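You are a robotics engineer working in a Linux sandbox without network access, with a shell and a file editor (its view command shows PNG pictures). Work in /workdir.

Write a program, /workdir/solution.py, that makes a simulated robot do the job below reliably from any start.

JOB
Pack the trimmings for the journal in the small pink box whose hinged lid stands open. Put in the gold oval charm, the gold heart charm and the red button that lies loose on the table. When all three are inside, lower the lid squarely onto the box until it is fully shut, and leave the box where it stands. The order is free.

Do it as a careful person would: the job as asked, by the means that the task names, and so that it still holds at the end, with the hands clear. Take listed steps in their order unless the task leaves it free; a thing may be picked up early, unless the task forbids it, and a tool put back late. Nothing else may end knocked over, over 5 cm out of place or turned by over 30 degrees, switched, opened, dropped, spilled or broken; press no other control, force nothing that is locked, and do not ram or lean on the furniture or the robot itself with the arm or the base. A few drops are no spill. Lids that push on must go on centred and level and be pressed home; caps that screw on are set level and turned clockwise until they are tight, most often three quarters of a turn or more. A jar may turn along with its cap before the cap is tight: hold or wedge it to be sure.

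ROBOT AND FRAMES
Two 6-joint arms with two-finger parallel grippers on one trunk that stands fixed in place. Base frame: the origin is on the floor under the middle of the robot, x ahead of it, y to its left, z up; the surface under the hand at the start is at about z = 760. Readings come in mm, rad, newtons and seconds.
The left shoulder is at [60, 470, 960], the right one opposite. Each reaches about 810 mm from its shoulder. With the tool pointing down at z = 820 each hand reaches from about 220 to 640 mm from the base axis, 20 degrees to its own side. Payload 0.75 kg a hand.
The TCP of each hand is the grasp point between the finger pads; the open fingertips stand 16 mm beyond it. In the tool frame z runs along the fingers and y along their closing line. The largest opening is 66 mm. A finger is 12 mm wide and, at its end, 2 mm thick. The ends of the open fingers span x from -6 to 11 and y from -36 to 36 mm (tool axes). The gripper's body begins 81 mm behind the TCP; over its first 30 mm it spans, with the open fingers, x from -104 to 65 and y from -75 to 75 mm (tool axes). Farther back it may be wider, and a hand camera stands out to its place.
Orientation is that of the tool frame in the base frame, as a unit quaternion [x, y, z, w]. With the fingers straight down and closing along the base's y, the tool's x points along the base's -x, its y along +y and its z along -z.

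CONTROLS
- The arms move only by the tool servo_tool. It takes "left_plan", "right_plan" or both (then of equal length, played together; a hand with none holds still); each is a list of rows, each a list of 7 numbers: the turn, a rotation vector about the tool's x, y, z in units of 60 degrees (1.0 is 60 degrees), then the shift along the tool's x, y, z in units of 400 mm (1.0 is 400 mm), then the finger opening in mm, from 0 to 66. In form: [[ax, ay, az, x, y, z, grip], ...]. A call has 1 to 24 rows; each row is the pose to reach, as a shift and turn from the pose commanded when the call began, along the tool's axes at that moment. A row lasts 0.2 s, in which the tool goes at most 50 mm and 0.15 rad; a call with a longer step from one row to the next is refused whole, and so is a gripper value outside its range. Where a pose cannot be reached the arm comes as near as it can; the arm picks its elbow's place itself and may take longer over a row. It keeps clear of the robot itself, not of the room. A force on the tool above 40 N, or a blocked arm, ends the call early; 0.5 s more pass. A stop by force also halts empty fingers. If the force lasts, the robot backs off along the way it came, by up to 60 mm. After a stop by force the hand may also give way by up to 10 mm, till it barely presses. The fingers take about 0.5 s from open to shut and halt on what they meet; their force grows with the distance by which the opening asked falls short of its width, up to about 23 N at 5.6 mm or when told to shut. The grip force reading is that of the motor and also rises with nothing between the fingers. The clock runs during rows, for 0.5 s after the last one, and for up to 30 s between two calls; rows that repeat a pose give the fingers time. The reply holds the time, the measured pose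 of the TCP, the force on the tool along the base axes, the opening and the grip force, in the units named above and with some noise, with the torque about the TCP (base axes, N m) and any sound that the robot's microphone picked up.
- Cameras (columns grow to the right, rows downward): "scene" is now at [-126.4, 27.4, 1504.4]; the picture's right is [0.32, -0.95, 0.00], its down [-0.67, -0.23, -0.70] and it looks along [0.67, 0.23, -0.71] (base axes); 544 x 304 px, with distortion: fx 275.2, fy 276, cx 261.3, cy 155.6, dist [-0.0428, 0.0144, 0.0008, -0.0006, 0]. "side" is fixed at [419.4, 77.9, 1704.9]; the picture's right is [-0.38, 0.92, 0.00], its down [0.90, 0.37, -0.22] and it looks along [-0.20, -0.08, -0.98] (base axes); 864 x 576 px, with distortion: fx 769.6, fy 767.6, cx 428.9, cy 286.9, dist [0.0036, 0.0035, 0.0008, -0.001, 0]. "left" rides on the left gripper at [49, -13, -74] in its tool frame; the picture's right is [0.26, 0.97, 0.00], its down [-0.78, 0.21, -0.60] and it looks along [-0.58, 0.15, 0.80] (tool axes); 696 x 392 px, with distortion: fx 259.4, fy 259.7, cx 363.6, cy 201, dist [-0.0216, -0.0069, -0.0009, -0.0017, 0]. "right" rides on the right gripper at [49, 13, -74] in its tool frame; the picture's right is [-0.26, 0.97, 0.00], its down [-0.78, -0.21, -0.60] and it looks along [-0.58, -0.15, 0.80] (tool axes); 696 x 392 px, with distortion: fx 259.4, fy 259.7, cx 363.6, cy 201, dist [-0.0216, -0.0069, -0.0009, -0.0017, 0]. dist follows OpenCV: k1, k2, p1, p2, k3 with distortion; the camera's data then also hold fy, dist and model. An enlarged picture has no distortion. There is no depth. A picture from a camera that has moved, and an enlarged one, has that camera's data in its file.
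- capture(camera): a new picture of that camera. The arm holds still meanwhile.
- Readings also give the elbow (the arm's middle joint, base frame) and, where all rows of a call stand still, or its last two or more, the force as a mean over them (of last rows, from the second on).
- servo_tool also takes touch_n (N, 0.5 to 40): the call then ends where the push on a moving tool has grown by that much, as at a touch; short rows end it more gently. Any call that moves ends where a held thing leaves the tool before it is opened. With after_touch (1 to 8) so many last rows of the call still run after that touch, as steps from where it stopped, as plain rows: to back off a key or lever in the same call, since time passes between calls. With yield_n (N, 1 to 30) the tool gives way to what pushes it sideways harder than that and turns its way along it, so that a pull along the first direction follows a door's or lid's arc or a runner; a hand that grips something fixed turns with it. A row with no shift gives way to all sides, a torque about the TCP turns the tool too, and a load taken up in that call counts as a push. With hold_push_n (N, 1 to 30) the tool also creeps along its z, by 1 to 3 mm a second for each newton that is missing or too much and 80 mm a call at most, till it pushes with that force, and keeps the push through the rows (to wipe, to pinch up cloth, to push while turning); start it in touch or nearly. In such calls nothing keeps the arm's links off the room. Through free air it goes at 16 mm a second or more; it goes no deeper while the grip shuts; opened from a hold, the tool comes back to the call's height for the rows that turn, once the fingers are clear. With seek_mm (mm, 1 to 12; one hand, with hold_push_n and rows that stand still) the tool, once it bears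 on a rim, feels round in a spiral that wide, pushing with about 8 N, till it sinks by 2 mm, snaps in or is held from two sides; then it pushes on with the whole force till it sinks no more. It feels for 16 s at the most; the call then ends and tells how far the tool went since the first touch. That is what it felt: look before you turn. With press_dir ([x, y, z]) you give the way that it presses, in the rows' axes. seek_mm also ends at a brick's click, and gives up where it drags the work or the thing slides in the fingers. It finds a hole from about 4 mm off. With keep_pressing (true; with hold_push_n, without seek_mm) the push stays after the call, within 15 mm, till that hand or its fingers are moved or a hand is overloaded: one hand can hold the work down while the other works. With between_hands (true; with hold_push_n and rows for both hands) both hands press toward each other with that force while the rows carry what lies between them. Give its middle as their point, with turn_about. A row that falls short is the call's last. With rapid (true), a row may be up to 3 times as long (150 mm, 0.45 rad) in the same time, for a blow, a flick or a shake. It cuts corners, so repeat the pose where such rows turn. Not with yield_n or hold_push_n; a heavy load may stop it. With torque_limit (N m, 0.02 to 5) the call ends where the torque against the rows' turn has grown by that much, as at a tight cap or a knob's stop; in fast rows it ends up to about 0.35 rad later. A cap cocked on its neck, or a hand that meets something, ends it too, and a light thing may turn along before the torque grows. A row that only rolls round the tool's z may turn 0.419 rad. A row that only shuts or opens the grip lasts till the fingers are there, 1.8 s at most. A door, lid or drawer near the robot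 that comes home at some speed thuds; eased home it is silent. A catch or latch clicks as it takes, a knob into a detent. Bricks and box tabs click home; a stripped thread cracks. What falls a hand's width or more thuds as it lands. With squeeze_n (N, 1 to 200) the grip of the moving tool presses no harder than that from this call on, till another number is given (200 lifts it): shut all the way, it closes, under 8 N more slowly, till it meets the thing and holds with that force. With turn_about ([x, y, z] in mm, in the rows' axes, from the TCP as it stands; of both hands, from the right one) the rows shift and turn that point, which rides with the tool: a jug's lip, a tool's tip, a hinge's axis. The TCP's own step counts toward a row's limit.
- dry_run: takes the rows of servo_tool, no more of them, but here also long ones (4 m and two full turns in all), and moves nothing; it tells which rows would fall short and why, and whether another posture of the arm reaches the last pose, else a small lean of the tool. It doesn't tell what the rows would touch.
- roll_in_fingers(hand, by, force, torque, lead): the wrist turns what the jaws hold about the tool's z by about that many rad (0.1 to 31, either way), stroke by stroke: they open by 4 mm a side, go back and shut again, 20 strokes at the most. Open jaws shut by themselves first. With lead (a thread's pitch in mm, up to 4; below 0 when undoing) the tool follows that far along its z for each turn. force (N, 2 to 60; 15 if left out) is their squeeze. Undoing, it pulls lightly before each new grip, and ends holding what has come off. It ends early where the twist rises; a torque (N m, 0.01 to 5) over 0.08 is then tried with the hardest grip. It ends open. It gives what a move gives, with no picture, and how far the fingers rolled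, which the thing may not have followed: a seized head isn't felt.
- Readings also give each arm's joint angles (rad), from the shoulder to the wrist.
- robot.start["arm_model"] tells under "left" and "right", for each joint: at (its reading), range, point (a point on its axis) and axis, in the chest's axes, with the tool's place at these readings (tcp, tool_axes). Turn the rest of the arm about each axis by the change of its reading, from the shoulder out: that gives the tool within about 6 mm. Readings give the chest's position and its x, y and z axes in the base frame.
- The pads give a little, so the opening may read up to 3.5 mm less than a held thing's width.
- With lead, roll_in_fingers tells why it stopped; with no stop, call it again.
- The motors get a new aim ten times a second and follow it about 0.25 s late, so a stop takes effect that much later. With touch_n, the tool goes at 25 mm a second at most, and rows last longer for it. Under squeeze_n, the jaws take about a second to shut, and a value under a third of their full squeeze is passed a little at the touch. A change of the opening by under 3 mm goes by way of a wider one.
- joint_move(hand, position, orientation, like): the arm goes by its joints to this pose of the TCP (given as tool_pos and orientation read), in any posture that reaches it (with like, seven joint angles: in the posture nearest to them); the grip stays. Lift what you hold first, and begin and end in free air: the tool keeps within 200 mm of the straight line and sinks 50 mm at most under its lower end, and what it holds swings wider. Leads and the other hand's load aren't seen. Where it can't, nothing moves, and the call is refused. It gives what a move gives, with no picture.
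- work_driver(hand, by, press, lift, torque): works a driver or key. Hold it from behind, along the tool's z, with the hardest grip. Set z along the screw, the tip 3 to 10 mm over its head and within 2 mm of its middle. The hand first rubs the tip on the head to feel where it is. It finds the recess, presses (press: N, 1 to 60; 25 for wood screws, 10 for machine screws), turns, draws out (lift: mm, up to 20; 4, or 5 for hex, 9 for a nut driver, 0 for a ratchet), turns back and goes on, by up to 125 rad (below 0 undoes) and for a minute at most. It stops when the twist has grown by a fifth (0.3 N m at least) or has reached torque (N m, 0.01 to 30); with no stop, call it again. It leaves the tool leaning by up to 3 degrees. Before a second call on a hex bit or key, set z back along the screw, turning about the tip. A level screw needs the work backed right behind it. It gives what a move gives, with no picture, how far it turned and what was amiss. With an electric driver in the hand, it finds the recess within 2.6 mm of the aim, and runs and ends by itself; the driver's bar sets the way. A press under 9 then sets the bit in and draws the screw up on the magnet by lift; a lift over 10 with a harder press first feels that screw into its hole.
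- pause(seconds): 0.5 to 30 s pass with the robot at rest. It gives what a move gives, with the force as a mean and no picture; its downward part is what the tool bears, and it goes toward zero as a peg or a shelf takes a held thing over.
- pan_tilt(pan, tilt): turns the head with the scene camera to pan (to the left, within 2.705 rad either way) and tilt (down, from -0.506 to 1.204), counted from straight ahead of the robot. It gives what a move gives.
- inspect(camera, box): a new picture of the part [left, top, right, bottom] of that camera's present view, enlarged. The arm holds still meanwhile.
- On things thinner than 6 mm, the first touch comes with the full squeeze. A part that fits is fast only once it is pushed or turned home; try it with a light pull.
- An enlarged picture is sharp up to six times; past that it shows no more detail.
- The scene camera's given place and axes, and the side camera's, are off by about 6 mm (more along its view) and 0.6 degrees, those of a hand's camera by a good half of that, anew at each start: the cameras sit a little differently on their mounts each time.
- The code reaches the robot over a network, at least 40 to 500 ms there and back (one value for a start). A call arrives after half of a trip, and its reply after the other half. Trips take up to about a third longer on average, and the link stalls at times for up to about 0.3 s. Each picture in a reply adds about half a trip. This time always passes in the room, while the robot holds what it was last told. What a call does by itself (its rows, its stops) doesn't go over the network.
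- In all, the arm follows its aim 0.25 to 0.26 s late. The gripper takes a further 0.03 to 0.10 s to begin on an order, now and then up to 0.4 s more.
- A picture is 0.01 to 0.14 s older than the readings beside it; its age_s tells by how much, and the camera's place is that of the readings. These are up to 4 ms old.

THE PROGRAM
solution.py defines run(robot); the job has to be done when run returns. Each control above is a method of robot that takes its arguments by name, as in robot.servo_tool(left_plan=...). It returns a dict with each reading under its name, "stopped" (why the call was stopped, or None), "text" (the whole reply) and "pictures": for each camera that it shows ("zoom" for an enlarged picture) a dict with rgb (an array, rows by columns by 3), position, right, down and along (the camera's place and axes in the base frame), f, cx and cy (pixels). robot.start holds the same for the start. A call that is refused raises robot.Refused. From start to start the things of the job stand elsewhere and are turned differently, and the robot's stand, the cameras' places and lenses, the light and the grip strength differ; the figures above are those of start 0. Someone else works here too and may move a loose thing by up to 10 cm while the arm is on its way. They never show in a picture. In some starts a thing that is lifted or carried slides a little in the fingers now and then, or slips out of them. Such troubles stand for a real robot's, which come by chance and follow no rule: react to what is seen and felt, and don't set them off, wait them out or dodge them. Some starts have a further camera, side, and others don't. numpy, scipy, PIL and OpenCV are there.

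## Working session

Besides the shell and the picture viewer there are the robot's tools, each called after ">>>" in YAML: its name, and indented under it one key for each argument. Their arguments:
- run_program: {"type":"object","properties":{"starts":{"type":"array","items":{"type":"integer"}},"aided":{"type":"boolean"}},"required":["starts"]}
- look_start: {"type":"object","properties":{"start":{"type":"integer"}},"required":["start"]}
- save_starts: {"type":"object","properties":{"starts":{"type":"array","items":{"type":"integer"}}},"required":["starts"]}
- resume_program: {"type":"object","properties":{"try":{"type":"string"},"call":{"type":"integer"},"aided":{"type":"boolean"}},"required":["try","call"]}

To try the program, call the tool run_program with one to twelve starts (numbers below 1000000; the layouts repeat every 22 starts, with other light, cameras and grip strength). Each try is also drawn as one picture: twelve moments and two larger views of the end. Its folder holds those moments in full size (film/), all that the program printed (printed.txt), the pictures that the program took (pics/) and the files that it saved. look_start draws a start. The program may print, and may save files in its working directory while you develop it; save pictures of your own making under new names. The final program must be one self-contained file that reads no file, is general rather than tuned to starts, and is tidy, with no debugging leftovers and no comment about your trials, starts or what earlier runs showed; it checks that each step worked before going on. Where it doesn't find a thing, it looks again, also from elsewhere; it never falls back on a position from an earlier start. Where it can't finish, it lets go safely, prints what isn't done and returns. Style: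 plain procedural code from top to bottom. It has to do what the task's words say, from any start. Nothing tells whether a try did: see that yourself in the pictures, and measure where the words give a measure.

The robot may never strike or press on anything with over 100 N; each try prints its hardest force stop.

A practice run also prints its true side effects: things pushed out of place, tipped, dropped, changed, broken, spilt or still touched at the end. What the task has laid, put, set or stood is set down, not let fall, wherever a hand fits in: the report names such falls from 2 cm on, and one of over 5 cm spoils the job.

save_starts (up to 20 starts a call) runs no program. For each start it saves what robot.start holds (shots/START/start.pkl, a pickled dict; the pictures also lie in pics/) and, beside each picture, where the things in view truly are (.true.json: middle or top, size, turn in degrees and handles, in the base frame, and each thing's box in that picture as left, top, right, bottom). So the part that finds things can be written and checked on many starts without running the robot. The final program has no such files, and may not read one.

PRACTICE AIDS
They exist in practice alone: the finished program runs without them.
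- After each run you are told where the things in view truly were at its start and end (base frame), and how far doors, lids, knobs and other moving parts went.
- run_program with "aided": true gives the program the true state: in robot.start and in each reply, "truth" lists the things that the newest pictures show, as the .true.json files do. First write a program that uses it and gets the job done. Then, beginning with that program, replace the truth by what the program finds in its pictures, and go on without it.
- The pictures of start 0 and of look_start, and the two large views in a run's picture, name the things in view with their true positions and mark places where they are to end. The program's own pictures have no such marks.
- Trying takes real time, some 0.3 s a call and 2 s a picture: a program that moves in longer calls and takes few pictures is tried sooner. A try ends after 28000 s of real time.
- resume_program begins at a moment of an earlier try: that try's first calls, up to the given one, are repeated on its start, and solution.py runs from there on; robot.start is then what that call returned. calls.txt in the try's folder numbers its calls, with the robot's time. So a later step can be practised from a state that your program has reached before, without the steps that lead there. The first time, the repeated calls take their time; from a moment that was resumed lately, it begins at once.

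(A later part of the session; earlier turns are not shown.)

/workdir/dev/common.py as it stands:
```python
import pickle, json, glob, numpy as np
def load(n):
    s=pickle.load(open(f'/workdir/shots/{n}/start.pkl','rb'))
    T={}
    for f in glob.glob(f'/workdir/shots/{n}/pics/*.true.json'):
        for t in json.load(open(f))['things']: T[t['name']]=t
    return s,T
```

```bash
cd /workdir && ls -la . src dev runs && cat src/a_head.py
```

```text
.:
total 40
drwxr-xr-x  8 agent agent 4096 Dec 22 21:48 .
drwxr-xr-x 22 root  root  4096 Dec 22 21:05 ..
drwxr-xr-x  2 agent agent 4096 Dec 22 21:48 dev
drwxr-xr-x  2 agent agent 4096 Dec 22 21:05 pics
drwxr-xr-x 13 agent agent 4096 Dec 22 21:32 runs
drwxr-xr-x 42 agent agent 4096 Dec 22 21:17 shots
-rw-r--r--  1 agent agent 5182 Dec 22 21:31 solution.py
drwxr-xr-x  2 agent agent 4096 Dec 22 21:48 src
drwxr-xr-x  3 agent agent 4096 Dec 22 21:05 start0

dev:
total 7336
drwxr-xr-x 2 agent agent    4096 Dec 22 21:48 .
drwxr-xr-x 8 agent agent    4096 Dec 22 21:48 ..
-rw-r--r-- 1 agent agent     264 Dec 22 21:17 common.py
-rw-r--r-- 1 agent agent  140284 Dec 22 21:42 err.pkl
-rw-r--r-- 1 agent agent    3959 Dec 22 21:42 err.py
-rw-r--r-- 1 agent agent    1828 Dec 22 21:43 err2.py
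-rw-r--r-- 1 agent agent    3257 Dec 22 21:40 fing.py
-rw-r--r-- 1 agent agent    5099 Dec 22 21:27 geo.py
-rw-r--r-- 1 agent agent     921 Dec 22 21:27 kin.py
-rw-r--r-- 1 agent agent    2150 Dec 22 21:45 lag.py
-rw-r--r-- 1 agent agent     614 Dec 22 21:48 lib.py
-rw-r--r-- 1 agent agent 1291173 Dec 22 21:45 m.png
-rw-r--r-- 1 agent agent 2920279 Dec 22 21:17 m_scene.png
-rw-r--r-- 1 agent agent 3071075 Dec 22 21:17 m_side.png
-rw-r--r-- 1 agent agent    1404 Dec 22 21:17 mont.py
-rw-r--r-- 1 agent agent     472 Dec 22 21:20 mp.py
-rw-r--r-- 1 agent agent    1850 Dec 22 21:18 p1.py
-rw-r--r-- 1 agent agent    2270 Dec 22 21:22 p2.py
-rw-r--r-- 1 agent agent    2294 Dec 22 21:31 p3.py
-rw-r--r-- 1 agent agent    1967 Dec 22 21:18 probe_lib.py
-rw-r--r-- 1 agent agent    1303 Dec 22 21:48 t_mount.py
-rw-r--r-- 1 agent agent     722 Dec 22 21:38 v1.py
-rw-r--r-- 1 agent agent    1176 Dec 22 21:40 v2.py

runs:
total 52
drwxr-xr-x 13 agent agent 4096 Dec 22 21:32 .
drwxr-xr-x  8 agent agent 4096 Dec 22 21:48 ..
drwxr-xr-x  4 agent agent 4096 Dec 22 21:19 003_start0
drwxr-xr-x  4 agent agent 4096 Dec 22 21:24 004_start12
drwxr-xr-x  4 agent agent 4096 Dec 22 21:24 004_start2
drwxr-xr-x  4 agent agent 4096 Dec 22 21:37 005_start12
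drwxr-xr-x  4 agent agent 4096 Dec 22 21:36 005_start13
drwxr-xr-x  4 agent agent 4096 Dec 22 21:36 005_start19
drwxr-xr-x  4 agent agent 4096 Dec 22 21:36 005_start2
drwxr-xr-x  4 agent agent 4096 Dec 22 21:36 005_start29
drwxr-xr-x  4 agent agent 4096 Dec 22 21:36 005_start33
drwxr-xr-x  4 agent agent 4096 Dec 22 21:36 005_start5
drwxr-xr-x  4 agent agent 4096 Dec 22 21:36 005_start8

src:
total 44
drwxr-xr-x 2 agent agent  4096 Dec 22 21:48 .
drwxr-xr-x 8 agent agent  4096 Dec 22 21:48 ..
-rw-r--r-- 1 agent agent  6968 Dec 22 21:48 a_head.py
-rw-r--r-- 1 agent agent  6591 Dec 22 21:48 b_motion.py
-rw-r--r-- 1 agent agent 17781 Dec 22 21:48 c_vision.py
"""Put the two gold charms and the red button into the pink box, then lower its lid.

The head camera finds the box. Its known shape then serves as a gauge: each hand picture of it
refines both its place and the zero errors of that arm's joints. Lengths are in mm, angles in rad.
A pose is a pair (TCP position, tool axes as columns). The box's own frame has its origin on the
table under its middle, x along the hinge, y toward the hinge and z up.
"""
from itertools import product

import cv2
import numpy as np
from scipy.ndimage import map_coordinates
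from scipy.spatial.transform import Rotation

DEG = np.pi / 180
UP = np.array([0.0, 0.0, 1.0])
TABLE = 760.0

# The arms. The left one mirrors the right one in its three rolling joints.
HANDS = ("left", "right")
MIRROR = {"left": -1, "right": 1}
SHOULDER = {"left": np.array([60.0, 470, 960]), "right": np.array([60.0, -470, 960])}
UPPER_ARM, FOREARM, HAND_LENGTH, CRANK = 305.9, 300.0, 199.7, 0.1961
JOINT_LOW = np.array([-2.6, -1.2, 0.50, -1.9, 0.30, -2.9])
JOINT_HIGH = np.array([2.6, 1.16, 2.80, 1.9, 2.05, 2.9])
PLATFORM = np.array([[-400.0, -640, 700], [178, 640, 835]])

# The gripper, in the tool frame. A finger section is (z, x from, x to, y from, y to), with y
# counted outward from half the opening; the edges are those that the hand camera sees in outline.
TIP = np.array([3.0, 0, 16])
FINGER = np.array([(16, -2, 9, 0, 2), (-23, -16, 17, 3, 19), (-33, -20, 23, 4, 22), (-42, -24, 29, 4, 23),
                   (-50, -26, 31, 4, 23), (-62, -26, 30, 4, 23), (-78, -26, 30, 4, 23)], float)
FINGER_EDGES = [((14.9, 15.5, -15), (8.6, 2.05, 16), 14), ((8.6, 0, 16), (-1.1, 0, 16), 5),
                ((-1.1, 0, 16), (-19.6, 5.1, -35), 18)]
GRIPPER_BODY = [((-35, -76, -108), (36, 76, -75)), ((30, -28, -96), (68, 28, -70)),
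                ((-116, -30, -145), (-30, 30, -102)), ((-34, -36, -240), (34, 36, -108))]

# The box and its lid (as it lies when shut), as lowest and highest corners in the box's frame.
BODY = np.array([[-60, -42.5, 0], [60, 42.5, 35.5]])
LID = np.array([[-60, -50.5, 36.5], [60, 42.7, 41.5]])
HINGE = np.array([0, 44.5, 36])
WALL = 4.0
LID_OPEN = 105 * DEG

# The trimmings: colour, and length and width of the ellipse that matches the outline.
TRIMMINGS = {"oval charm": ("gold", 28.0, 18.0), "heart charm": ("gold", 25.0, 21.0), "button": ("red", 21.5, 21.5)}
THICK = 3.0

# Places in the vector of estimates: joint zero errors, the box (x, y, z, yaw) and the lid's angle.
ZEROS = {"left": slice(0, 6), "right": slice(6, 12)}
BOX = slice(12, 17)
ZERO_SPREAD = np.array([0.8, 0.6, 0.8, 2.6, 1.6, 2.6]) * DEG


class Setback(Exception):
    """A step did not work out; the caller looks again and retries."""


# ---------------------------------------------------------------- geometry

def turned(axes, angles):
    return Rotation.from_euler(axes, angles).as_matrix()


def spun(vector):
    return Rotation.from_rotvec(vector).as_matrix()


def length(vectors):
    return np.linalg.norm(vectors, axis=-1)


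def lattice(*axes):
    return np.array(list(product(*axes)), float)


def forward(hand, q):
    """The pose at these joint angles."""
    m = MIRROR[hand]
    upper, fore = turned("ZY", [[m * q[0], q[1] + CRANK], [m * q[0], q[1] + q[2]]])
    axes = fore @ turned("ZYZ", [m * q[3], q[4], m * q[5]])
    return SHOULDER[hand] + UPPER_ARM * upper[:, 2] + FOREARM * fore[:, 2] + HAND_LENGTH * axes[:, 2], axes


def inverse(hand, pose):
    """Joint angles for a pose or a stack of poses; out of reach, the elbow comes out straight."""
    at, axes = pose
    m = MIRROR[hand]
    x, y, z = (at - HAND_LENGTH * axes[..., 2] - SHOULDER[hand]).T
    heading = np.arctan2(y, x)
    cosine = (x * x + y * y + z * z - UPPER_ARM ** 2 - FOREARM ** 2) / (2 * UPPER_ARM * FOREARM)
    bend = np.arccos(np.clip(cosine, -1, 1))
    lean = np.arctan2(np.hypot(x, y), z) - np.arctan2(FOREARM * np.sin(bend), UPPER_ARM + FOREARM * np.cos(bend))
    w = np.swapaxes(turned("ZY", np.stack([heading, lean + bend], -1)), -1, -2) @ axes
    return np.stack([m * heading, lean - CRANK, bend + CRANK, m * np.arctan2(w[..., 1, 2], w[..., 0, 2]),
                     np.arccos(np.clip(w[..., 2, 2], -1, 1)), m * np.arctan2(w[..., 2, 1], -w[..., 2, 0])], -1)


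def in_range(q, slack=0.0):
    slack = slack * np.array([1, 0.3, 1, 1, 1, 1])
    return np.all((q > JOINT_LOW - slack) & (q < JOINT_HIGH + slack), axis=-1)


def tip_of(pose):
    return pose[0] + pose[1] @ TIP


def tip_at(point, axes):
    return point - axes @ TIP, axes


def backed(pose, rise):
    """The pose drawn back along the fingers till it is that much higher."""
    at, axes = pose
    return at + axes[..., 2] * rise / axes[..., 2:, 2], axes


def to_box(box, points):
    return (points - box[:3]) @ turned("z", box[3])


def from_box(box, points):
    return points @ turned("z", -box[3]) + box[:3]


def swung(points, angle):
    """Points in the box's frame, carried along with the lid as it opens by that angle."""
    return (points - HINGE) @ turned("x", angle) + HINGE


def box_slabs(box):
    """The four walls and the lid, each as (lowest corner, highest corner, angle about the hinge)."""
    slabs = [(LID[0], LID[1], box[4])]
    for axis in (0, 1):
        span = np.eye(3)[axis] * (BODY[1, axis] - BODY[0, axis] - WALL)
        slabs += [(BODY[0] + span, BODY[1], 0.0), (BODY[0], BODY[1] - span, 0.0)]
    return slabs


def over_floor(box, point):
    return bool(np.all(np.abs(to_box(box, point)[:2]) < BODY[1, :2] - WALL))


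def gap_to(points, low, high):
    return length(np.maximum(np.maximum(low - points, points - high), 0))


def gripper_points(opening):
    """Points on the gripper's skin, in the tool frame."""
    points = []
    for z in np.arange(FINGER[0, 0], FINGER[-1, 0], -5):
        x0, x1, y0, y1 = [np.interp(-z, -FINGER[:, 0], FINGER[:, k]) for k in range(1, 5)]
        ys = np.array([y0, y1]) + opening / 2
        points.append(lattice(np.linspace(x0, x1, int((x1 - x0) / 10) + 2), np.r_[ys, -ys], [z]))
    for low, high in GRIPPER_BODY:
        block = lattice(*[np.linspace(a, b, int((b - a) / 14) + 2) for a, b in zip(low, high)])
        points.append(block[np.any((block == low) | (block == high), axis=1)])
    return np.vstack(points)


def clearance(job, pose, skin, avoid=(), lid=True):
    """The gripper's least distance from the box, the robot's platform, the desk's litter and things to avoid."""
    box = job["est"][BOX]
    world = skin @ pose[1].T + pose[0]
    points = to_box(box, world)
    gaps = [gap_to(world, *PLATFORM) - 15, np.where(skin[:, 2] < -60, points[:, 2] - 20, np.inf)]
    for low, high, angle in box_slabs(box)[0 if lid else 1:]:
        gaps.append(gap_to(swung(points, -angle), low, high))
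    for place in avoid:
        offset = world - place
        gaps.append(np.hypot(np.maximum(length(offset[:, :2]) - 11, 0), np.maximum(offset[:, 2], 0)))
    return float(np.min(np.min(gaps, axis=0) - 0.02 * (TIP[2] - skin[:, 2])))
```

```bash
cd /workdir && cat src/b_motion.py
```

```text
# ---------------------------------------------------------------- moving the arms

def read_pose(job, hand):
    reading = job["reading"]
    return np.array(reading[hand + "_tool_pos"], float), Rotation.from_quat(reading[hand + "_orientation"]).as_matrix()


def joints(job, hand):
    """The arm's joint angles, corrected for their zero errors."""
    return inverse(hand, read_pose(job, hand)) + job["est"][ZEROS[hand]]


def pose_now(job, hand):
    return forward(hand, joints(job, hand))


def height_of(job, pose):
    return tip_of(pose)[2] - job["est"][BOX][2]


def holds_thing(job, hand):
    return job["grip"][hand] == 0 and 10 < job["reading"][hand + "_grip_width"] < 32


def command(job, hand, aims, grips):
    """Send commanded poses and openings, cut into steps that a row may take."""
    steps, (at, axes) = [], job["aim"][hand]
    for (next_at, next_axes), grip in zip(aims, grips):
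        turn = Rotation.from_matrix(axes.T @ next_axes).as_rotvec()
        count = int(max(length(next_at - at) / 48, length(turn) / 0.145)) + 1
        steps += [(at + (next_at - at) * t, axes @ spun(turn * t), grip) for t in np.arange(1, count + 1) / count]
        at, axes = next_at, next_axes
    while steps:
        part, steps = steps[:20], steps[20:]
        at, axes = job["aim"][hand]
        rows = [np.r_[Rotation.from_matrix(axes.T @ a).as_rotvec() / (60 * DEG), (p - at) @ axes / 400, g].tolist()
                for p, a, g in part]
        reply = job["reading"] = job["robot"].servo_tool(**{hand + "_plan": rows})
        job["aim"][hand], job["grip"][hand] = part[-1][:2], part[-1][2]
        if reply["stopped"] or "out of reach" in reply["text"]:
            job["aim"][hand] = read_pose(job, hand)
            job["way"][hand] = np.zeros(6)
            raise Setback(f"the {hand} arm stopped short: {reply['stopped'] or 'out of reach'}")


def friction_lead(q, way):
    """How far each joint's command has to lead it, to keep it moving this way against friction and weight."""
    reach = (UPPER_ARM * np.sin(q[1] + CRANK) + FOREARM * np.sin(q[1] + q[2])) / 500 - 1
    sag = np.array([0, -13 - 36 * reach, 2 + 15 * reach, 0, -3, 0])
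    friction = np.array([2.5, 19 + 8 * reach, 7, 2, 4, 3.5])
    return (sag + friction * way) / 1000


def follow(job, hand, poses, grips=None):
    """Lead the hand through these poses, one to a row, starting from where it has truly got to."""
    zeros = job["est"][ZEROS[hand]]
    q, way = joints(job, hand), job["way"][hand]
    surplus = inverse(hand, job["aim"][hand]) + zeros - q - friction_lead(q, way)
    grips = list(np.broadcast_to(job["grip"][hand] if grips is None else grips, len(poses)))
    aims = []
    for pose in poses:
        goal = inverse(hand, pose)
        turns_back = (np.abs(goal - q) > 0.001) & (np.sign(goal - q) != way)
        way = np.where(turns_back, np.sign(goal - q), way)
        surplus = np.where(turns_back, 0, surplus)
        aims.append(forward(hand, goal - zeros + friction_lead(goal, way) + surplus))
        q = goal
    job["way"][hand] = way
    command(job, hand, aims + aims[-1:] * 2, grips + grips[-1:] * 2)


def straight(start, goal, step):
    turn = Rotation.from_matrix(start[1].T @ goal[1]).as_rotvec()
    count = int(max(length(goal[0] - start[0]), 200 * length(turn)) / step) + 1
    return [(start[0] + (goal[0] - start[0]) * t, start[1] @ spun(turn * t)) for t in np.arange(1, count + 1) / count]


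def sweep(hand, start, goal):
    """Poses evenly spaced in the joints, lifted where the fingertips would sag on the way."""
    q0, q1 = inverse(hand, start), inverse(hand, goal)
    count = int(np.max(np.abs(q1 - q0) / [0.06, 0.07, 0.1, 0.12, 0.1, 0.12])) + 1
    poses = []
    for t in np.arange(1, count + 1) / count:
        pose = forward(hand, q0 + (q1 - q0) * t)
        sag = (1 - t) * tip_of(start)[2] + t * tip_of(goal)[2] - tip_of(pose)[2]
        poses.append(backed(pose, max(sag, 0)))
    return poses


def glide(job, hand, goal, step=12, grip=None):
    follow(job, hand, straight(pose_now(job, hand), goal, step), grip)


def set_grip(job, hand, opening):
    command(job, hand, [job["aim"][hand]] * 3, [opening] * 3)


def rise(job, hand, height):
    """Draw the hand back along its fingers till their tips are that high over the table, or as high as it reaches."""
    start = pose_now(job, hand)
    goals = [backed(start, by) for by in np.arange(height - height_of(job, start), 0, -10)]
    goal = next((pose for pose in goals if in_range(inverse(hand, pose), 0.12)), start)
    for _ in range(2):
        if pose_now(job, hand)[0][2] < goal[0][2] - 5:
            glide(job, hand, goal, 15)


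def travel(job, hand, goal, lowest=150, grip=None):
    """Go to a pose in free air, crossing at the least height that clears the box."""
    skin = gripper_points(max(job["reading"][hand + "_grip_width"], grip or 0))
    start = pose_now(job, hand)
    for height in range(lowest, 260, 15):
        ends = [backed(pose, max(height - height_of(job, pose), 0)) for pose in (start, goal)]
        if all(clearance(job, pose, skin) > 14 for pose in [ends[0]] + sweep(hand, *ends)):
            rise(job, hand, height)
            follow(job, hand, sweep(hand, pose_now(job, hand), ends[1]), grip)
            if height > height_of(job, goal) + 1:
                glide(job, hand, goal, 15)
            return
    raise Setback(f"the {hand} hand has no clear way")


def park(job, hand, focus, outward=55 * DEG):
    """Fold the arm up to its own side of a place, clear of the other arm and of the head camera's view."""
    dx, dy = (focus - SHOULDER[hand])[:2]
    waist = np.clip(MIRROR[hand] * np.arctan2(dy, dx) - outward, -1.7, 0)
    q = np.array([waist, -0.3, 1.95, 0, np.pi - 1.65, 0])
    if np.max(np.abs(joints(job, hand) - q)) > 0.2:
        rise(job, hand, 170)
        follow(job, hand, sweep(hand, pose_now(job, hand), forward(hand, q)))


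def make_room(job, hand):
    park(job, HANDS[1 - HANDS.index(hand)], job["est"][BOX][:3])


def nudge(job, hand, shift):
    at, axes = job["aim"][hand]
    command(job, hand, [(at + shift, axes)] * 2, [job["grip"][hand]] * 2)


def touch_down(job, hand):
    """Sink in small steps till the hand no longer follows and the force rises; it stays pressing lightly."""
    for _ in range(7):
        before = job["reading"]
        nudge(job, hand, -2.5 * UP)
        sunk = before[hand + "_tool_pos"][2] - job["reading"][hand + "_tool_pos"][2]
        if sunk < 0.8 and job["reading"][hand + "_force"][2] > 8:
            return
    raise Setback("the fingertips felt nothing under them")
```

```bash
cd /workdir && cat src/c_vision.py
```

```text
# ---------------------------------------------------------------- pictures

def project(view, points, distort=True):
    x, y, z = np.moveaxis((points - view["at"]) @ view["axes"], -1, 0)
    x, y = x / np.maximum(z, 1), y / np.maximum(z, 1)
    if distort:
        k1, k2, p1, p2 = view["dist"][:4]
        r2 = np.minimum(x * x + y * y, 3.5)
        bulge = 1 + k1 * r2 + k2 * r2 * r2 + np.clip(2 * (p1 * y + p2 * x), -0.1, 0.1)
        x, y = x * bulge + p2 * r2, y * bulge + p1 * r2
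    return np.stack([x, y], -1) * view["focal"] + view["centre"]


def on_plane(view, pixels, z):
    """Where the rays through these pixels come down to a height."""
    flat = (np.reshape(pixels, (-1, 1, 2)) - view["centre"]) / view["focal"]
    flat = cv2.undistortPoints(flat, np.eye(3), view["dist"])[:, 0]
    rays = np.c_[flat, np.ones(len(flat))] @ view["axes"].T
    return view["at"] + rays * (z - view["at"][2]) / np.minimum(rays[:, 2:], -0.01)


def sample(image, pixels, outside=0.0):
    return map_coordinates(image, [pixels[..., 1], pixels[..., 0]], order=1, cval=outside)


def bare_view(picture):
    return {"rgb": cv2.GaussianBlur(picture["rgb"].astype(np.float32), (0, 0), 0.7),
            "at": np.array(picture["position"], float),
            "axes": Rotation.from_matrix(np.c_[picture["right"], picture["down"], picture["along"]]).as_matrix(),
            "focal": np.array([picture["f"], picture.get("fy", picture["f"])]),
            "centre": np.array([picture["cx"], picture["cy"]]),
            "dist": np.array(picture.get("dist", np.zeros(5)), float),
            "free": np.ones(picture["rgb"].shape[:2], np.float32)}


def mounted(view, hand, error):
    """The view as from the hand camera's place in the tool frame; error is the mount's turn and shift."""
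    m = MIRROR[hand]
    axes = turned("ZYZ", [m * 14.82 * DEG, -36.63 * DEG, np.pi / 2])
    return dict(view, at=np.array([48.7, 12.9 * m, -74.2]) + error[3:], axes=spun(error[:3]) @ axes)


def free_of_fingers(tool_view, opening):
    covered = np.zeros(tool_view["rgb"].shape[:2], np.uint8)
    for side, k in product((-1, 1), range(len(FINGER) - 2)):
        corners = np.vstack([lattice(s[1:3], side * (s[3:] + opening / 2), s[:1]) for s in FINGER[k:k + 2]])
        cv2.fillConvexPoly(covered, cv2.convexHull(project(tool_view, corners, False).astype(np.int32)), 1)
    return 1 - cv2.dilate(covered, np.ones((5, 5), np.uint8)).astype(np.float32)


def make_view(job, camera, picture):
    """A picture with its colour cast taken out, its hues, and the best known place of its camera."""
    view = bare_view(picture)
    if camera not in job["cast"]:
        pixels = view["rgb"].reshape(-1, 3) + 1
        ratios = np.log(pixels / pixels[:, 1:2])
        grey = (np.abs(ratios).max(axis=1) < 0.22) & (pixels[:, 1] > 45) & (pixels[:, 1] < 170)
        job["cast"][camera] = np.exp(np.median(ratios[grey], axis=0)) if grey.any() else 1.0
    view["rgb"] = view["rgb"] / job["cast"][camera]
    red, green, blue = np.log(cv2.split(view["rgb"] + 6))
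    view.update(camera=camera, redness=red - green, yellowness=green - blue)
    if camera in HANDS:
        nominal, actual = mounted(view, camera, np.zeros(6)), mounted(view, camera, job["mount"][camera])
        tool_axes = view["axes"] @ nominal["axes"].T
        view["joints"] = inverse(camera, (view["at"] - tool_axes @ nominal["at"], tool_axes))
        view["free"] = free_of_fingers(actual, job["reading"][camera + "_grip_width"])
        place_camera(job, view)
    return view


def place_camera(job, view):
    hand = view["camera"]
    at, axes = view["pose"] = forward(hand, view["joints"] + job["est"][ZEROS[hand]])
    actual = mounted(view, hand, job["mount"][hand])
    view.update(at=at + axes @ actual["at"], axes=axes @ actual["axes"])


def snap(job, camera):
    return make_view(job, camera, job["robot"].capture(camera=camera)["pictures"][camera])


def zoom(job, view, place, radius):
    """An enlarged view of the surroundings of a place, or None if the camera does not face it."""
    middle = project(view, place)
    size = np.array(view["rgb"].shape[1::-1])
    half = radius * view["focal"] / length(place - view["at"]) * [1, 0.75]
    low, high = np.clip(middle - half, 0, size - 1), np.clip(middle + half, 0, size - 1)
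    if np.any(high - low < half):
        return None
    reply = job["robot"].inspect(camera=view["camera"], box=[int(v) for v in np.r_[low, high]])
    return make_view(job, view["camera"], reply["pictures"]["zoom"])


def find_edges(signal, pixels, normals, reach, ratio):
    """Along each normal, the steepest drop of the signal to under that ratio of it, and the size of the drop."""
    steps = np.arange(-reach - 3, reach + 3.1, 0.5)
    values = sample(signal, pixels[:, None] + normals[:, None] * steps[:, None])
    drops = values[:, 4:-8] - values[:, 8:-4]
    valid = np.where(values[:, 12:] < ratio * values[:, :-12], drops, 0)
    rows, best = np.arange(len(pixels)), np.clip(valid.argmax(axis=1), 1, drops.shape[1] - 2)
    before, peak, after = [drops[rows, best + k] for k in (-1, 0, 1)]
    between = np.clip((after - before) / np.maximum(2 * peak - before - after, 1e-3) / 2, -1, 1)
    return pixels + normals * (steps[6 + best] + between / 2)[:, None], valid[rows, best]


def fit_edges(locate, found, normals, x, prior, noise):
    """Robust least squares: adjust x till locate(x) lies on the edges found. Gives x, its covariance and the misses."""
    def misses(y):
        return np.sum((locate(y) - found) * normals, axis=1)
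    stiffness = np.linalg.inv(prior)
    for _ in range(5):
        miss = misses(x)
        slopes = np.array([misses(x + step) - miss for step in 1e-5 * np.eye(len(x))]) / 1e-5
        weighted = slopes / (noise ** 2 + miss ** 2)
        covariance = np.linalg.inv(stiffness + weighted @ slopes.T)
        x = x - covariance @ (stiffness @ x + weighted @ miss)
    return x, covariance, misses(x)


def fit_mount(views, hand):
    """How the hand camera truly sits, from the outline of the wide-open fingers in these views."""
    points, ahead = [], []
    for side, (a, b, count) in product((-1, 1), FINGER_EDGES):
        line = (np.linspace(a, b, count + 2) + [0, 33, 0])[::side] * [1, side, 1]
        points.append(line[1:-1])
        ahead.append(line[2:])
    points, nominal = np.vstack(points), mounted(views[0], hand, np.zeros(6))
    along = project(nominal, np.vstack(ahead)) - project(nominal, points)
    normals = along[:, ::-1] * [-1, 1] / length(along)[:, None]
    greys = [np.sqrt(view["rgb"].mean(axis=2)) for view in views]
    shifts = lattice(*[range(-11, 12)] * 3)
    pixels = project(nominal, points - shifts[:, None])
    contrast = sum(np.clip(sample(g, pixels + 2 * normals) - sample(g, pixels - 2 * normals), 0, 1.5) for g in greys)
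    error = np.r_[0, 0, 0, shifts[contrast.sum(axis=1).argmax()]]
    for reach in (5, 3, 2):
        pixels = project(mounted(nominal, hand, error), points)
        found, drops = map(np.concatenate, zip(*[find_edges(g, pixels, -normals, reach, 1) for g in greys]))
        which = np.nonzero(drops > 0.3)[0]
        seen = which % len(points)
        error = fit_edges(lambda x: project(mounted(nominal, hand, x), points[seen]), found[which], normals[seen],
                          error, np.diag([0.005] * 3 + [3.0] * 3) ** 2, reach / 4)[0]
    return error


# ---------------------------------------------------------------- seeing the box

def rounded(low, high, radius, bevel):
    """Corner points of a block with rounded upright edges and bevelled level ones."""
    points = []
    for angle, (inset, drop) in product((0, np.pi / 4, np.pi / 2), ((1, 0), (0.3, 0.3), (0, 1))):
        out = radius - inset * bevel
        corner = (high - low) / 2 - [radius - out * np.cos(angle), radius - out * np.sin(angle), drop * bevel]
        points.append((low + high) / 2 + corner * lattice((-1, 1), (-1, 1), (-1, 1)))
    return np.vstack(points)


BODY_CORNERS, LID_CORNERS = rounded(*BODY, 3.9, 1.0), rounded(*LID, 1.8, 1.8)


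def box_corners(box, change=np.zeros(7)):
    """Corner points of body and lid, after a small turn, shift and swing of the lid."""
    corners = from_box(box, np.array([BODY_CORNERS, swung(LID_CORNERS, box[4] + change[6])]))
    return (corners - box[:3]) @ spun(change[:3]).T + box[:3] + change[3:6]


def silhouette(view, corners, border=0, scale=1.0):
    image = np.zeros(np.int32(np.array(view["free"].shape) * scale) + 2 * border, np.float32)
    for solid in project(view, corners, False):
        cv2.fillConvexPoly(image, cv2.convexHull(np.int32(np.round(solid * scale + border))), 1)
    return image


def pink_mask(view):
    red, yellow = view["redness"], view["yellowness"]
    return (red > 0.13) & (red < 0.85) & (yellow > -0.1) & (yellow < 0.08 + 0.35 * red)


def best_shift(view, votes, box, border):
    """The shift in pixels that lays the box's silhouette on the most pink, and its score; votes is at half size."""
    scores = cv2.matchTemplate(silhouette(view, box_corners(box), border, 0.5), votes, cv2.TM_CCORR)
    _, score, _, where = cv2.minMaxLoc(scores)
    return 2 * (border - np.array(where)), score


def pink_votes(view):
    rows, columns = view["free"].shape
    return cv2.resize(np.where(pink_mask(view), view["free"], -view["free"]), (columns // 2, rows // 2))


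def outline_points(view, corners):
    """Points along the box's outline, as weights of its corner points, with their outward normals in the picture."""
    flat = np.float32(project(view, corners, False))
    count, weights, normals = flat.shape[1], [], []
    for k in (0, 1):
        hull, other = cv2.convexHull(flat[k], returnPoints=False)[:, 0], cv2.convexHull(flat[1 - k])
        for i, j in zip(hull, np.roll(hull, -1)):
            side = flat[k, j] - flat[k, i]
            parts = int(min(length(side) / 4, length(corners[k, j] - corners[k, i]) / 3))
            for t in (np.arange(parts) + 0.5) / max(parts, 1):
                normal = np.array([side[1], -side[0]]) / length(side)
                beyond = project(view, corners[k, i] * (1 - t) + corners[k, j] * t, False) + 2 * normal
                if cv2.pointPolygonTest(other, beyond.tolist(), True) < -3:
                    weights.append(np.bincount([k * count + i, k * count + j], [1 - t, t], 2 * count))
                    normals.append(normal)
    return np.reshape(weights, (-1, 2 * count)), np.reshape(normals, (-1, 2))


def fit_box(view, box, prior, shift=0):
    """Fit the box's outline to the edges of the pink. Gives the change (see box_corners), its covariance,
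    and the share of the outline in view that fits, which is None if too little of it is in view."""
    signal = view["rgb"] @ np.float32([1, -1.6, 0.6])
    free = cv2.erode(view["free"], np.ones((9, 9), np.uint8), borderValue=0)
    change = np.zeros(7)
    for reach in (14, 10, 6, 4, 3, 2):
        corners = box_corners(box, change)
        weights, normals = outline_points(view, corners)
        pixels = project(view, weights @ corners.reshape(-1, 3)) + shift
        shown, shift = sample(free, pixels) > 0.5, 0
        if shown.sum() < 25:
            return change, prior, None
        found, drops = find_edges(signal, pixels, normals, reach, 0.4)
        good = shown & (drops > 3) & (sample(free, found) > 0.5)
        change, covariance, misses = fit_edges(
            lambda x: project(view, weights[good] @ box_corners(box, x).reshape(-1, 3)),
            found[good], normals[good], change, prior, reach / 3)
    return change, covariance, np.sum(np.abs(misses) < 1.2) / shown.sum()


def search_box(view, near, lid_angles):
    """The box that best explains the pink about a place, whichever way it stands, and how well it does (0 to 1)."""
    votes, pink, guesses, results = pink_votes(view), pink_mask(view), [], []
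    for yaw, angle in product(np.arange(0, 360, 12) * DEG, lid_angles):
        shift, score = best_shift(view, votes, np.r_[near, yaw, angle], 50)
        middle = on_plane(view, project(view, near + 40 * UP) + shift, near[2] + 40)[0]
        guesses.append((score, np.r_[middle[:2], near[2], yaw, angle]))
    for _, box in sorted(guesses, key=lambda guess: -guess[0])[:8]:
        change, _, share = fit_box(view, box, np.diag([0.01, 0.01, 0.2, 20, 20, 2, 0.05]) ** 2)
        shape = silhouette(view, box_corners(box, change)) > 0
        results.append(((share or 0) * np.sum(shape & pink) / max(shape.sum(), 1), box + change[[3, 4, 5, 2, 6]]))
    return max(results, key=lambda result: result[0])


def gauge(job, view):
    """Refine the box's place and the arm's joint zeros from a hand view (a Kalman update).
    False if the box is not where it was taken to be, None if the view does not tell."""
    hand, est, cov = view["camera"], job["est"].copy(), job["cov"].copy()
    cov[BOX, BOX] += np.diag([0.7, 0.7, 0, 0.007, 0.01]) ** 2
    trial = dict(job, est=est)
    shift = best_shift(view, pink_votes(view), est[BOX], 30)[0] if not job["gauged"][hand] else 0
    for shift in (shift, 0):
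        box, (at, axes) = est[BOX], view["pose"]
        lever = np.eye(7, 6)
        lever[3:6, :3] = np.cross(np.eye(3), box[:3] - at).T
        moved = [forward(hand, view["joints"] + est[ZEROS[hand]] + step) for step in 1e-5 * np.eye(6)]
        twists = np.array([np.r_[Rotation.from_matrix(a @ axes.T).as_rotvec(), p - at] for p, a in moved]).T / 1e-5
        effect = np.zeros((7, len(est)))
        effect[:, ZEROS[hand]] = -lever @ twists
        effect[[3, 4, 5, 2, 6], BOX] = np.eye(5)
        prior = effect @ cov @ effect.T + lever @ np.diag([0.004] * 3 + [0.9] * 3) ** 2 @ lever.T
        change, covariance, share = fit_box(view, box, prior, shift)
        if share is None or share < 0.55 or change @ np.linalg.solve(prior, change) > 45:
            place_camera(job, view)
            return None if share is None else False
        gain = cov @ effect.T @ np.linalg.inv(prior)
        est += gain @ change
        place_camera(trial, view)
    job["est"], job["cov"] = est, cov - gain @ (prior - covariance) @ gain.T
    job["gauged"][hand] += 1
    return True


# ---------------------------------------------------------------- seeing the trimmings

def measure_patch(job, view, contour):
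    """A patch of the picture as a flat thing on the table or on the box's floor: middle, outline and sizes."""
    box = job["est"][BOX]
    z = box[2] + THICK - 0.5
    if over_floor(box, on_plane(view, contour.mean(axis=0), z + WALL)[0]):
        z += WALL
    outline = np.float32(on_plane(view, contour, z)[:, :2])
    m = cv2.moments(outline - outline[0])
    area = max(m["m00"], 1e-6)
    middle = np.r_[outline[0] + np.array([m["m10"], m["m01"]]) / area, z]
    spread = np.linalg.eigvalsh([[m["mu20"], m["mu11"]], [m["mu11"], m["mu02"]]])[::-1] / area
    sizes = 4 * np.sqrt(np.maximum(spread, 1e-6))
    return {"at": middle, "outline": outline - middle[:2], "sizes": sizes,
            "fullness": area / (np.pi / 4 * sizes.prod()), "grain": np.sqrt(area / cv2.contourArea(contour))}


def spot_things(job, view):
    """The trimmings that a view shows whole, by name."""
    red, yellow, grey = view["redness"], view["yellowness"], view["rgb"].mean(axis=2)
    gold = (yellow > 0.22) & (yellow > 1.1 * red) & (red > -0.03)
    glare = grey > 1.3 * cv2.medianBlur(np.uint8(np.clip(grey, 0, 255)), 101) + 15
    plain = np.hypot(red, yellow) < 0.2
    rosy = (yellow < 0.1 + 0.35 * red) & (yellow > -0.2)
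    box, best = job["est"][BOX], {}
    plain |= pink_mask(view) & (cv2.dilate(silhouette(view, box_corners(box)), np.ones((15, 15))) > 0)
    free = cv2.erode(view["free"], np.ones((3, 3), np.uint8), borderValue=0)
    masks = [("gold", gold & (yellow > 0.42), 0), ("gold", gold, 0), ("gold", (gold | glare) & (red < 0.4), 1),
             ("red", rosy & (red > 1.0), 0), ("red", rosy & (red > 0.72), 0), ("red", rosy & (red > 0.25), 2)]
    for colour, mask, doubt in masks:
        mask = cv2.morphologyEx(np.uint8(mask), cv2.MORPH_OPEN, np.ones((2, 2), np.uint8), anchor=(-1, -1))
        for contour in cv2.findContours(mask, cv2.RETR_EXTERNAL, cv2.CHAIN_APPROX_NONE)[0]:
            if not 35 < cv2.contourArea(contour) < 6000 or sample(free, contour[:, 0]).mean() < 0.92:
                continue
            thing = measure_patch(job, view, contour)
            if thing["fullness"] < 0.85 or length(thing["at"] - box[:3]) > 480:
                continue
            patch = cv2.drawContours(np.zeros_like(mask), [contour], 0, 1, -1)
            ring = cv2.dilate(patch, np.ones((13, 13))) > cv2.dilate(patch, np.ones((7, 7)))
            if plain[ring].mean() < 0.7 or not in_sight(box, view["at"], thing["at"]):
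                continue
            for name, (its_colour, *sizes) in TRIMMINGS.items():
                off = (thing["sizes"] - sizes) / (1 + 0.4 * thing["grain"])
                misfit = doubt + (off.mean() / 1.5) ** 2 + ((off[0] - off[1]) / 1.5) ** 2
                if its_colour == colour and misfit < best.get(name, {"misfit": 6})["misfit"]:
                    best[name] = dict(thing, misfit=misfit)
    names = sorted(best, key=lambda name: best[name]["misfit"])
    return {name: best[name] for k, name in enumerate(names)
            if all(length(best[name]["at"] - best[other]["at"]) > 8 for other in names[:k])}


def in_sight(box, eyes, points):
    """Whether the lines from eyes to points pass clear of the box's walls and lid."""
    clear = True
    for low, high, angle in box_slabs(box):
        a, b = swung(to_box(box, eyes), -angle), swung(to_box(box, points), -angle)
        t0, t1 = (low - a) / (b - a + 1e-9), (high - a) / (b - a + 1e-9)
        clear = clear & (np.minimum(t0, t1).max(axis=-1) > np.minimum(np.maximum(t0, t1).min(axis=-1), 1))
    return clear
```

```bash
cd /workdir && cat dev/lib.py dev/t_mount.py dev/mp.py && cat solution.py | tail -120
```

```text
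import sys,glob,pickle,json,time; sys.path.insert(0,'/workdir/dev')
from mont import grid,lab,save
from common import load
exec(''.join(open(f).read() for f in sorted(glob.glob('/workdir/src/*.py'))))
np.set_printoptions(suppress=True,linewidth=200,precision=2)
def tbox(T):
    B=T['box of brass charms'];return np.r_[B['centre'][:2],760,B['yaw']*DEG,T['lid of the box of brass charms']['now']*DEG]
def mkjob(s):
    return {'reading':s,'est':np.zeros(17),'cov':np.diag(np.r_[ZERO_SPREAD,ZERO_SPREAD,12,12,3,.03,.03])**2,'cast':{},'mount':{h:np.zeros(6) for h in HANDS},'gauged':{h:0 for h in HANDS},'things':{}}
from lib import *
import err
for d in sorted(glob.glob('/workdir/runs/005*')):
    L=pickle.load(open(d+'/log.pkl','rb'));T={t['name']:t for t in L[0][1]['truth']};tb=tbox(T)
    job=mkjob(L[0][1]);job['est'][BOX]=tb+[10,-8,0,.02,.02]
    for h in HANDS:
        P=[r['pictures'][h] for t,r,c in L if h in r.get('pictures',{}) and c[h][2]>60]
        V=[bare_view(p) for p in P]
        ref=fit_mount(V[:8],h);t0=time.time();E=np.array([fit_mount([v],h)-ref for v in V]);t1=(time.time()-t0)/len(V)
        job['mount'][h]=ref;make_view(job,h,P[0]);res=[];errs=[];miss=0
        for p in P[2:]:
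            v=make_view(job,h,p);t0=time.time();res.append(gauge(job,v));t2=time.time()-t0
            t0=time.time();S=spot_things(job,v);t3=time.time()-t0
            for n in TRIMMINGS:
                tp=from_box(job['est'][BOX],to_box(tb,np.array(T[n]['centre'])))
                rim=tp+lattice((-12,12),(-12,12),[1])
                if n in S: errs.append(length((S[n]['at']-tp)[:2]))
                elif sample(v['free'],project(v,rim)).min()>.5 and in_sight(job['est'][BOX],v['at'],rim).all(): miss+=1
        print(d[-7:],h,ref[3:],'single max',abs(E[:,3:]).max(0),''.join(str(r)[0] for r in res),(job['est'][BOX]-tb)*[1,1,1,57,57],'items',len(errs),'miss',miss,np.sort(errs)[-3:])
print(t1,t2,t3)
import sys,glob,cv2,os; sys.path.insert(0,'/workdir/dev')
from mont import grid,lab,save
d=sys.argv[1]; cols=int(sys.argv[2]); sc=float(sys.argv[3]); pats=sys.argv[4:]
fs=sorted(set(f for p in pats for f in glob.glob(f'/workdir/runs/{d}*/pics/{p}.png')))
ims=[lab(cv2.resize(cv2.imread(f)[...,::-1],None,fx=sc,fy=sc,interpolation=cv2.INTER_AREA if sc<1 else cv2.INTER_CUBIC),os.path.basename(f)[:-4]) for f in fs]
save('/workdir/dev/m.png',grid(ims,cols)); print(len(fs))
import numpy as np, cv2, pickle, time
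from scipy.spatial.transform import Rotation as Rot
LOG=[]
CMD={}
LAST={}
def note(tag,r):
    LAST.update({k:v for k,v in r.items() if k!='pictures'})
    LOG.append((tag,r,{h:(c[0].copy(),c[1].copy(),c[2]) for h,c in CMD.items()}))
    return r
def dump(): pickle.dump(LOG,open('log.pkl','wb'))
def init(robot):
    s=robot.start
    for h in ('left','right'):
        CMD[h]=[np.array(s[h+'_tool_pos'],float),Rot.from_quat(s[h+'_orientation']).as_matrix(),s[h+'_grip_width']]
    note('start',s)
    return {t['name']:t for t in s.get('truth',[])} if isinstance(s.get('truth',[]),list) else s['truth']
def down(yaw): return Rot.from_euler('z',yaw,degrees=True).as_matrix()@np.diag([-1.,1,-1])
def show(tag,h,r):
    p=np.array(r[h+'_tool_pos']);R=Rot.from_quat(r[h+'_orientation']).as_matrix()
    print(tag,'t',r['t'],'pos',p,'err',(p-CMD[h][0]).round(1),np.degrees(Rot.from_matrix(R@CMD[h][1].T).as_rotvec()).round(2),'F',r[h+'_force'],r[h+'_torque'],'g',r[h+'_grip_width'],r[h+'_finger_force'],r['stopped'],list(r.get('pictures',{})))
def move(robot,h,p=None,R=None,g=None,step=40,hold=0,tag='move',**kw):
    p0,R0,g0=CMD[h]
    p=p0 if p is None else np.array(p,float); R=R0 if R is None else R; g=g0 if g is None else g
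    rv=Rot.from_matrix(R0.T@R).as_rotvec(); d=R0.T@(p-p0)
    n=int(max(1,np.ceil(np.linalg.norm(d)/step),np.ceil(np.linalg.norm(rv)/0.14)))
    rows=[list(rv*k/n/np.radians(60))+list(d*k/n/400)+[g] for k in range(1,n+1)]
    rows+=[rows[-1]]*hold
    r=robot.servo_tool(**{h+'_plan':[[float(x) for x in w] for w in rows]},**kw)
    CMD[h]=[p,R,g]
    note(tag,r); show(tag,h,r)
    return r
def proj(p,X):
    X=np.atleast_2d(X)-p['position']
    x=X@p['right']/(X@p['along']); y=X@p['down']/(X@p['along'])
    k1,k2,p1,p2,k3=p.get('dist',[0]*5)
    r2=x*x+y*y; d=1+k1*r2+k2*r2*r2
    return np.c_[p['cx']+p['f']*(x*d+2*p1*x*y+p2*(r2+2*x*x)),p['cy']+p.get('fy',p['f'])*(y*d+p1*(r2+2*y*y)+2*p2*x*y)]
import numpy as np
from scipy.spatial.transform import Rotation as Rot
UP,FORE,HAND,BEND=305.9,300.0,199.7,0.1961
def fk(h,q):
    s=1 if h=='right' else -1
    a=Rot.from_euler('z',s*q[0]).as_matrix()
    R=a@Rot.from_euler('YZY',[q[1]+q[2],s*q[3],q[4]]).as_matrix()@Rot.from_euler('z',s*q[5]).as_matrix()
    w=a@np.array([UP*np.sin(q[1]+BEND)+FORE*np.sin(q[1]+q[2]),0,UP*np.cos(q[1]+BEND)+FORE*np.cos(q[1]+q[2])])
    return np.array([60,-470*s,960])+w+HAND*R[:,2],R
def ik(h,p,R):
    s=1 if h=='right' else -1
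    w=p-HAND*R[:,2]-[60,-470*s,960];d=np.linalg.norm(w);psi=np.arctan2(w[1],w[0])
    e=np.arccos(np.clip((d*d-UP*UP-FORE*FORE)/(2*UP*FORE),-1,1))
    u=np.arctan2(np.hypot(w[0],w[1]),w[2])-np.arctan2(FORE*np.sin(e),UP+FORE*np.cos(e))
    M=Rot.from_euler('ZY',[psi,u+e]).as_matrix().T@R
    return np.array([s*psi,u-BEND,e+BEND,s*np.arctan2(M[1,2],M[0,2]),np.arccos(M[2,2]),s*np.arctan2(M[2,1],-M[2,0])])
def run(robot):
    try: run2(robot)
    finally: dump()
def ok(h,p,R):
    q=ik(h,p,R)
    return np.linalg.norm(fk(h,q)[0]-p)<1 and q[2]>0.55 and abs(q[5])<2.9 and abs(q[3])<1.5 and q[1]<1.15
def jmove(robot,h,p,R,g=None):
    p0,R0,g0=CMD[h];g=g0 if g is None else g
    q0=ik(h,p0,R0);q1=ik(h,p,R);n=int(max(1,np.ceil(abs(q1-q0).max()/0.07)))
    P=[fk(h,q0+(q1-q0)*k/n) for k in range(1,n+1)]
    while P:
        p0,R0,_=CMD[h];C,P=P[:22],P[22:]
        rows=[[float(x) for x in [*Rot.from_matrix(R0.T@Rk).as_rotvec()/np.radians(60),*R0.T@(pk-p0)/400,g]] for pk,Rk in C]
        r=robot.servo_tool(**{h+'_plan':rows+rows[-1:]*2});CMD[h]=[*C[-1],g];note('move',r)
        if 'reach' in r['text'] or r['stopped']: print(r['text'][:200])
def run2(robot):
    T=init(robot)
    B=T['box of brass charms'];b=np.array(B['centre'])
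    move(robot,'left',[300,400,1020]);move(robot,'right',[300,-400,1020])
    rng=np.random.default_rng(1)
    for h,sg in (('left',1),('right',-1)):
        R=Rot.from_euler('ZY',[-sg*42,-25 if sg>0 else -42],degrees=True).as_matrix()@down(0)
        jmove(robot,h,np.array([480,sg*150,990.]),R)
        jmove(robot,h,np.array([600,120 if sg>0 else -30,930.]),R)
        move(robot,h,CMD[h][0]-[0,0,110])
        for g in (66,40,20,0):
            move(robot,h,g=g);note('fing',robot.capture(camera=h))
        move(robot,h,CMD[h][0]+[0,0,110],g=66)
        jmove(robot,h,np.array([480,sg*150,990.]),R)
        n=0
        while n<12:
            R=Rot.from_rotvec(np.r_[rng.uniform(-.5,.5,2),0]).as_matrix()@down(rng.uniform(-180,180))
            p=b+[0,0,25]-R@np.array([rng.uniform(0,40),rng.uniform(-100,100),rng.uniform(130,200)])
            if p[2]<950 or not ok(h,p,R): continue
            jmove(robot,h,p,R);note('cap',robot.capture(camera=h));n+=1
        jmove(robot,h,np.array([300,400*sg,1020.]),down(0))
    if b[1]>70 and b[1]<73:
        h='right'
        note('pt',robot.pan_tilt(pan=0.0,tilt=0.93))
        for roll in (-60,30,120):
            R=Rot.from_euler('ZX',[20,60],degrees=True).as_matrix()@down(roll)
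            p=np.array([200,30,980.]);print(ik(h,p,R))
            jmove(robot,h,p,R)
            for g in (66,20):
                move(robot,h,g=g)
                note('body',robot.inspect(camera='scene',box=[205,90,385,210]))
```

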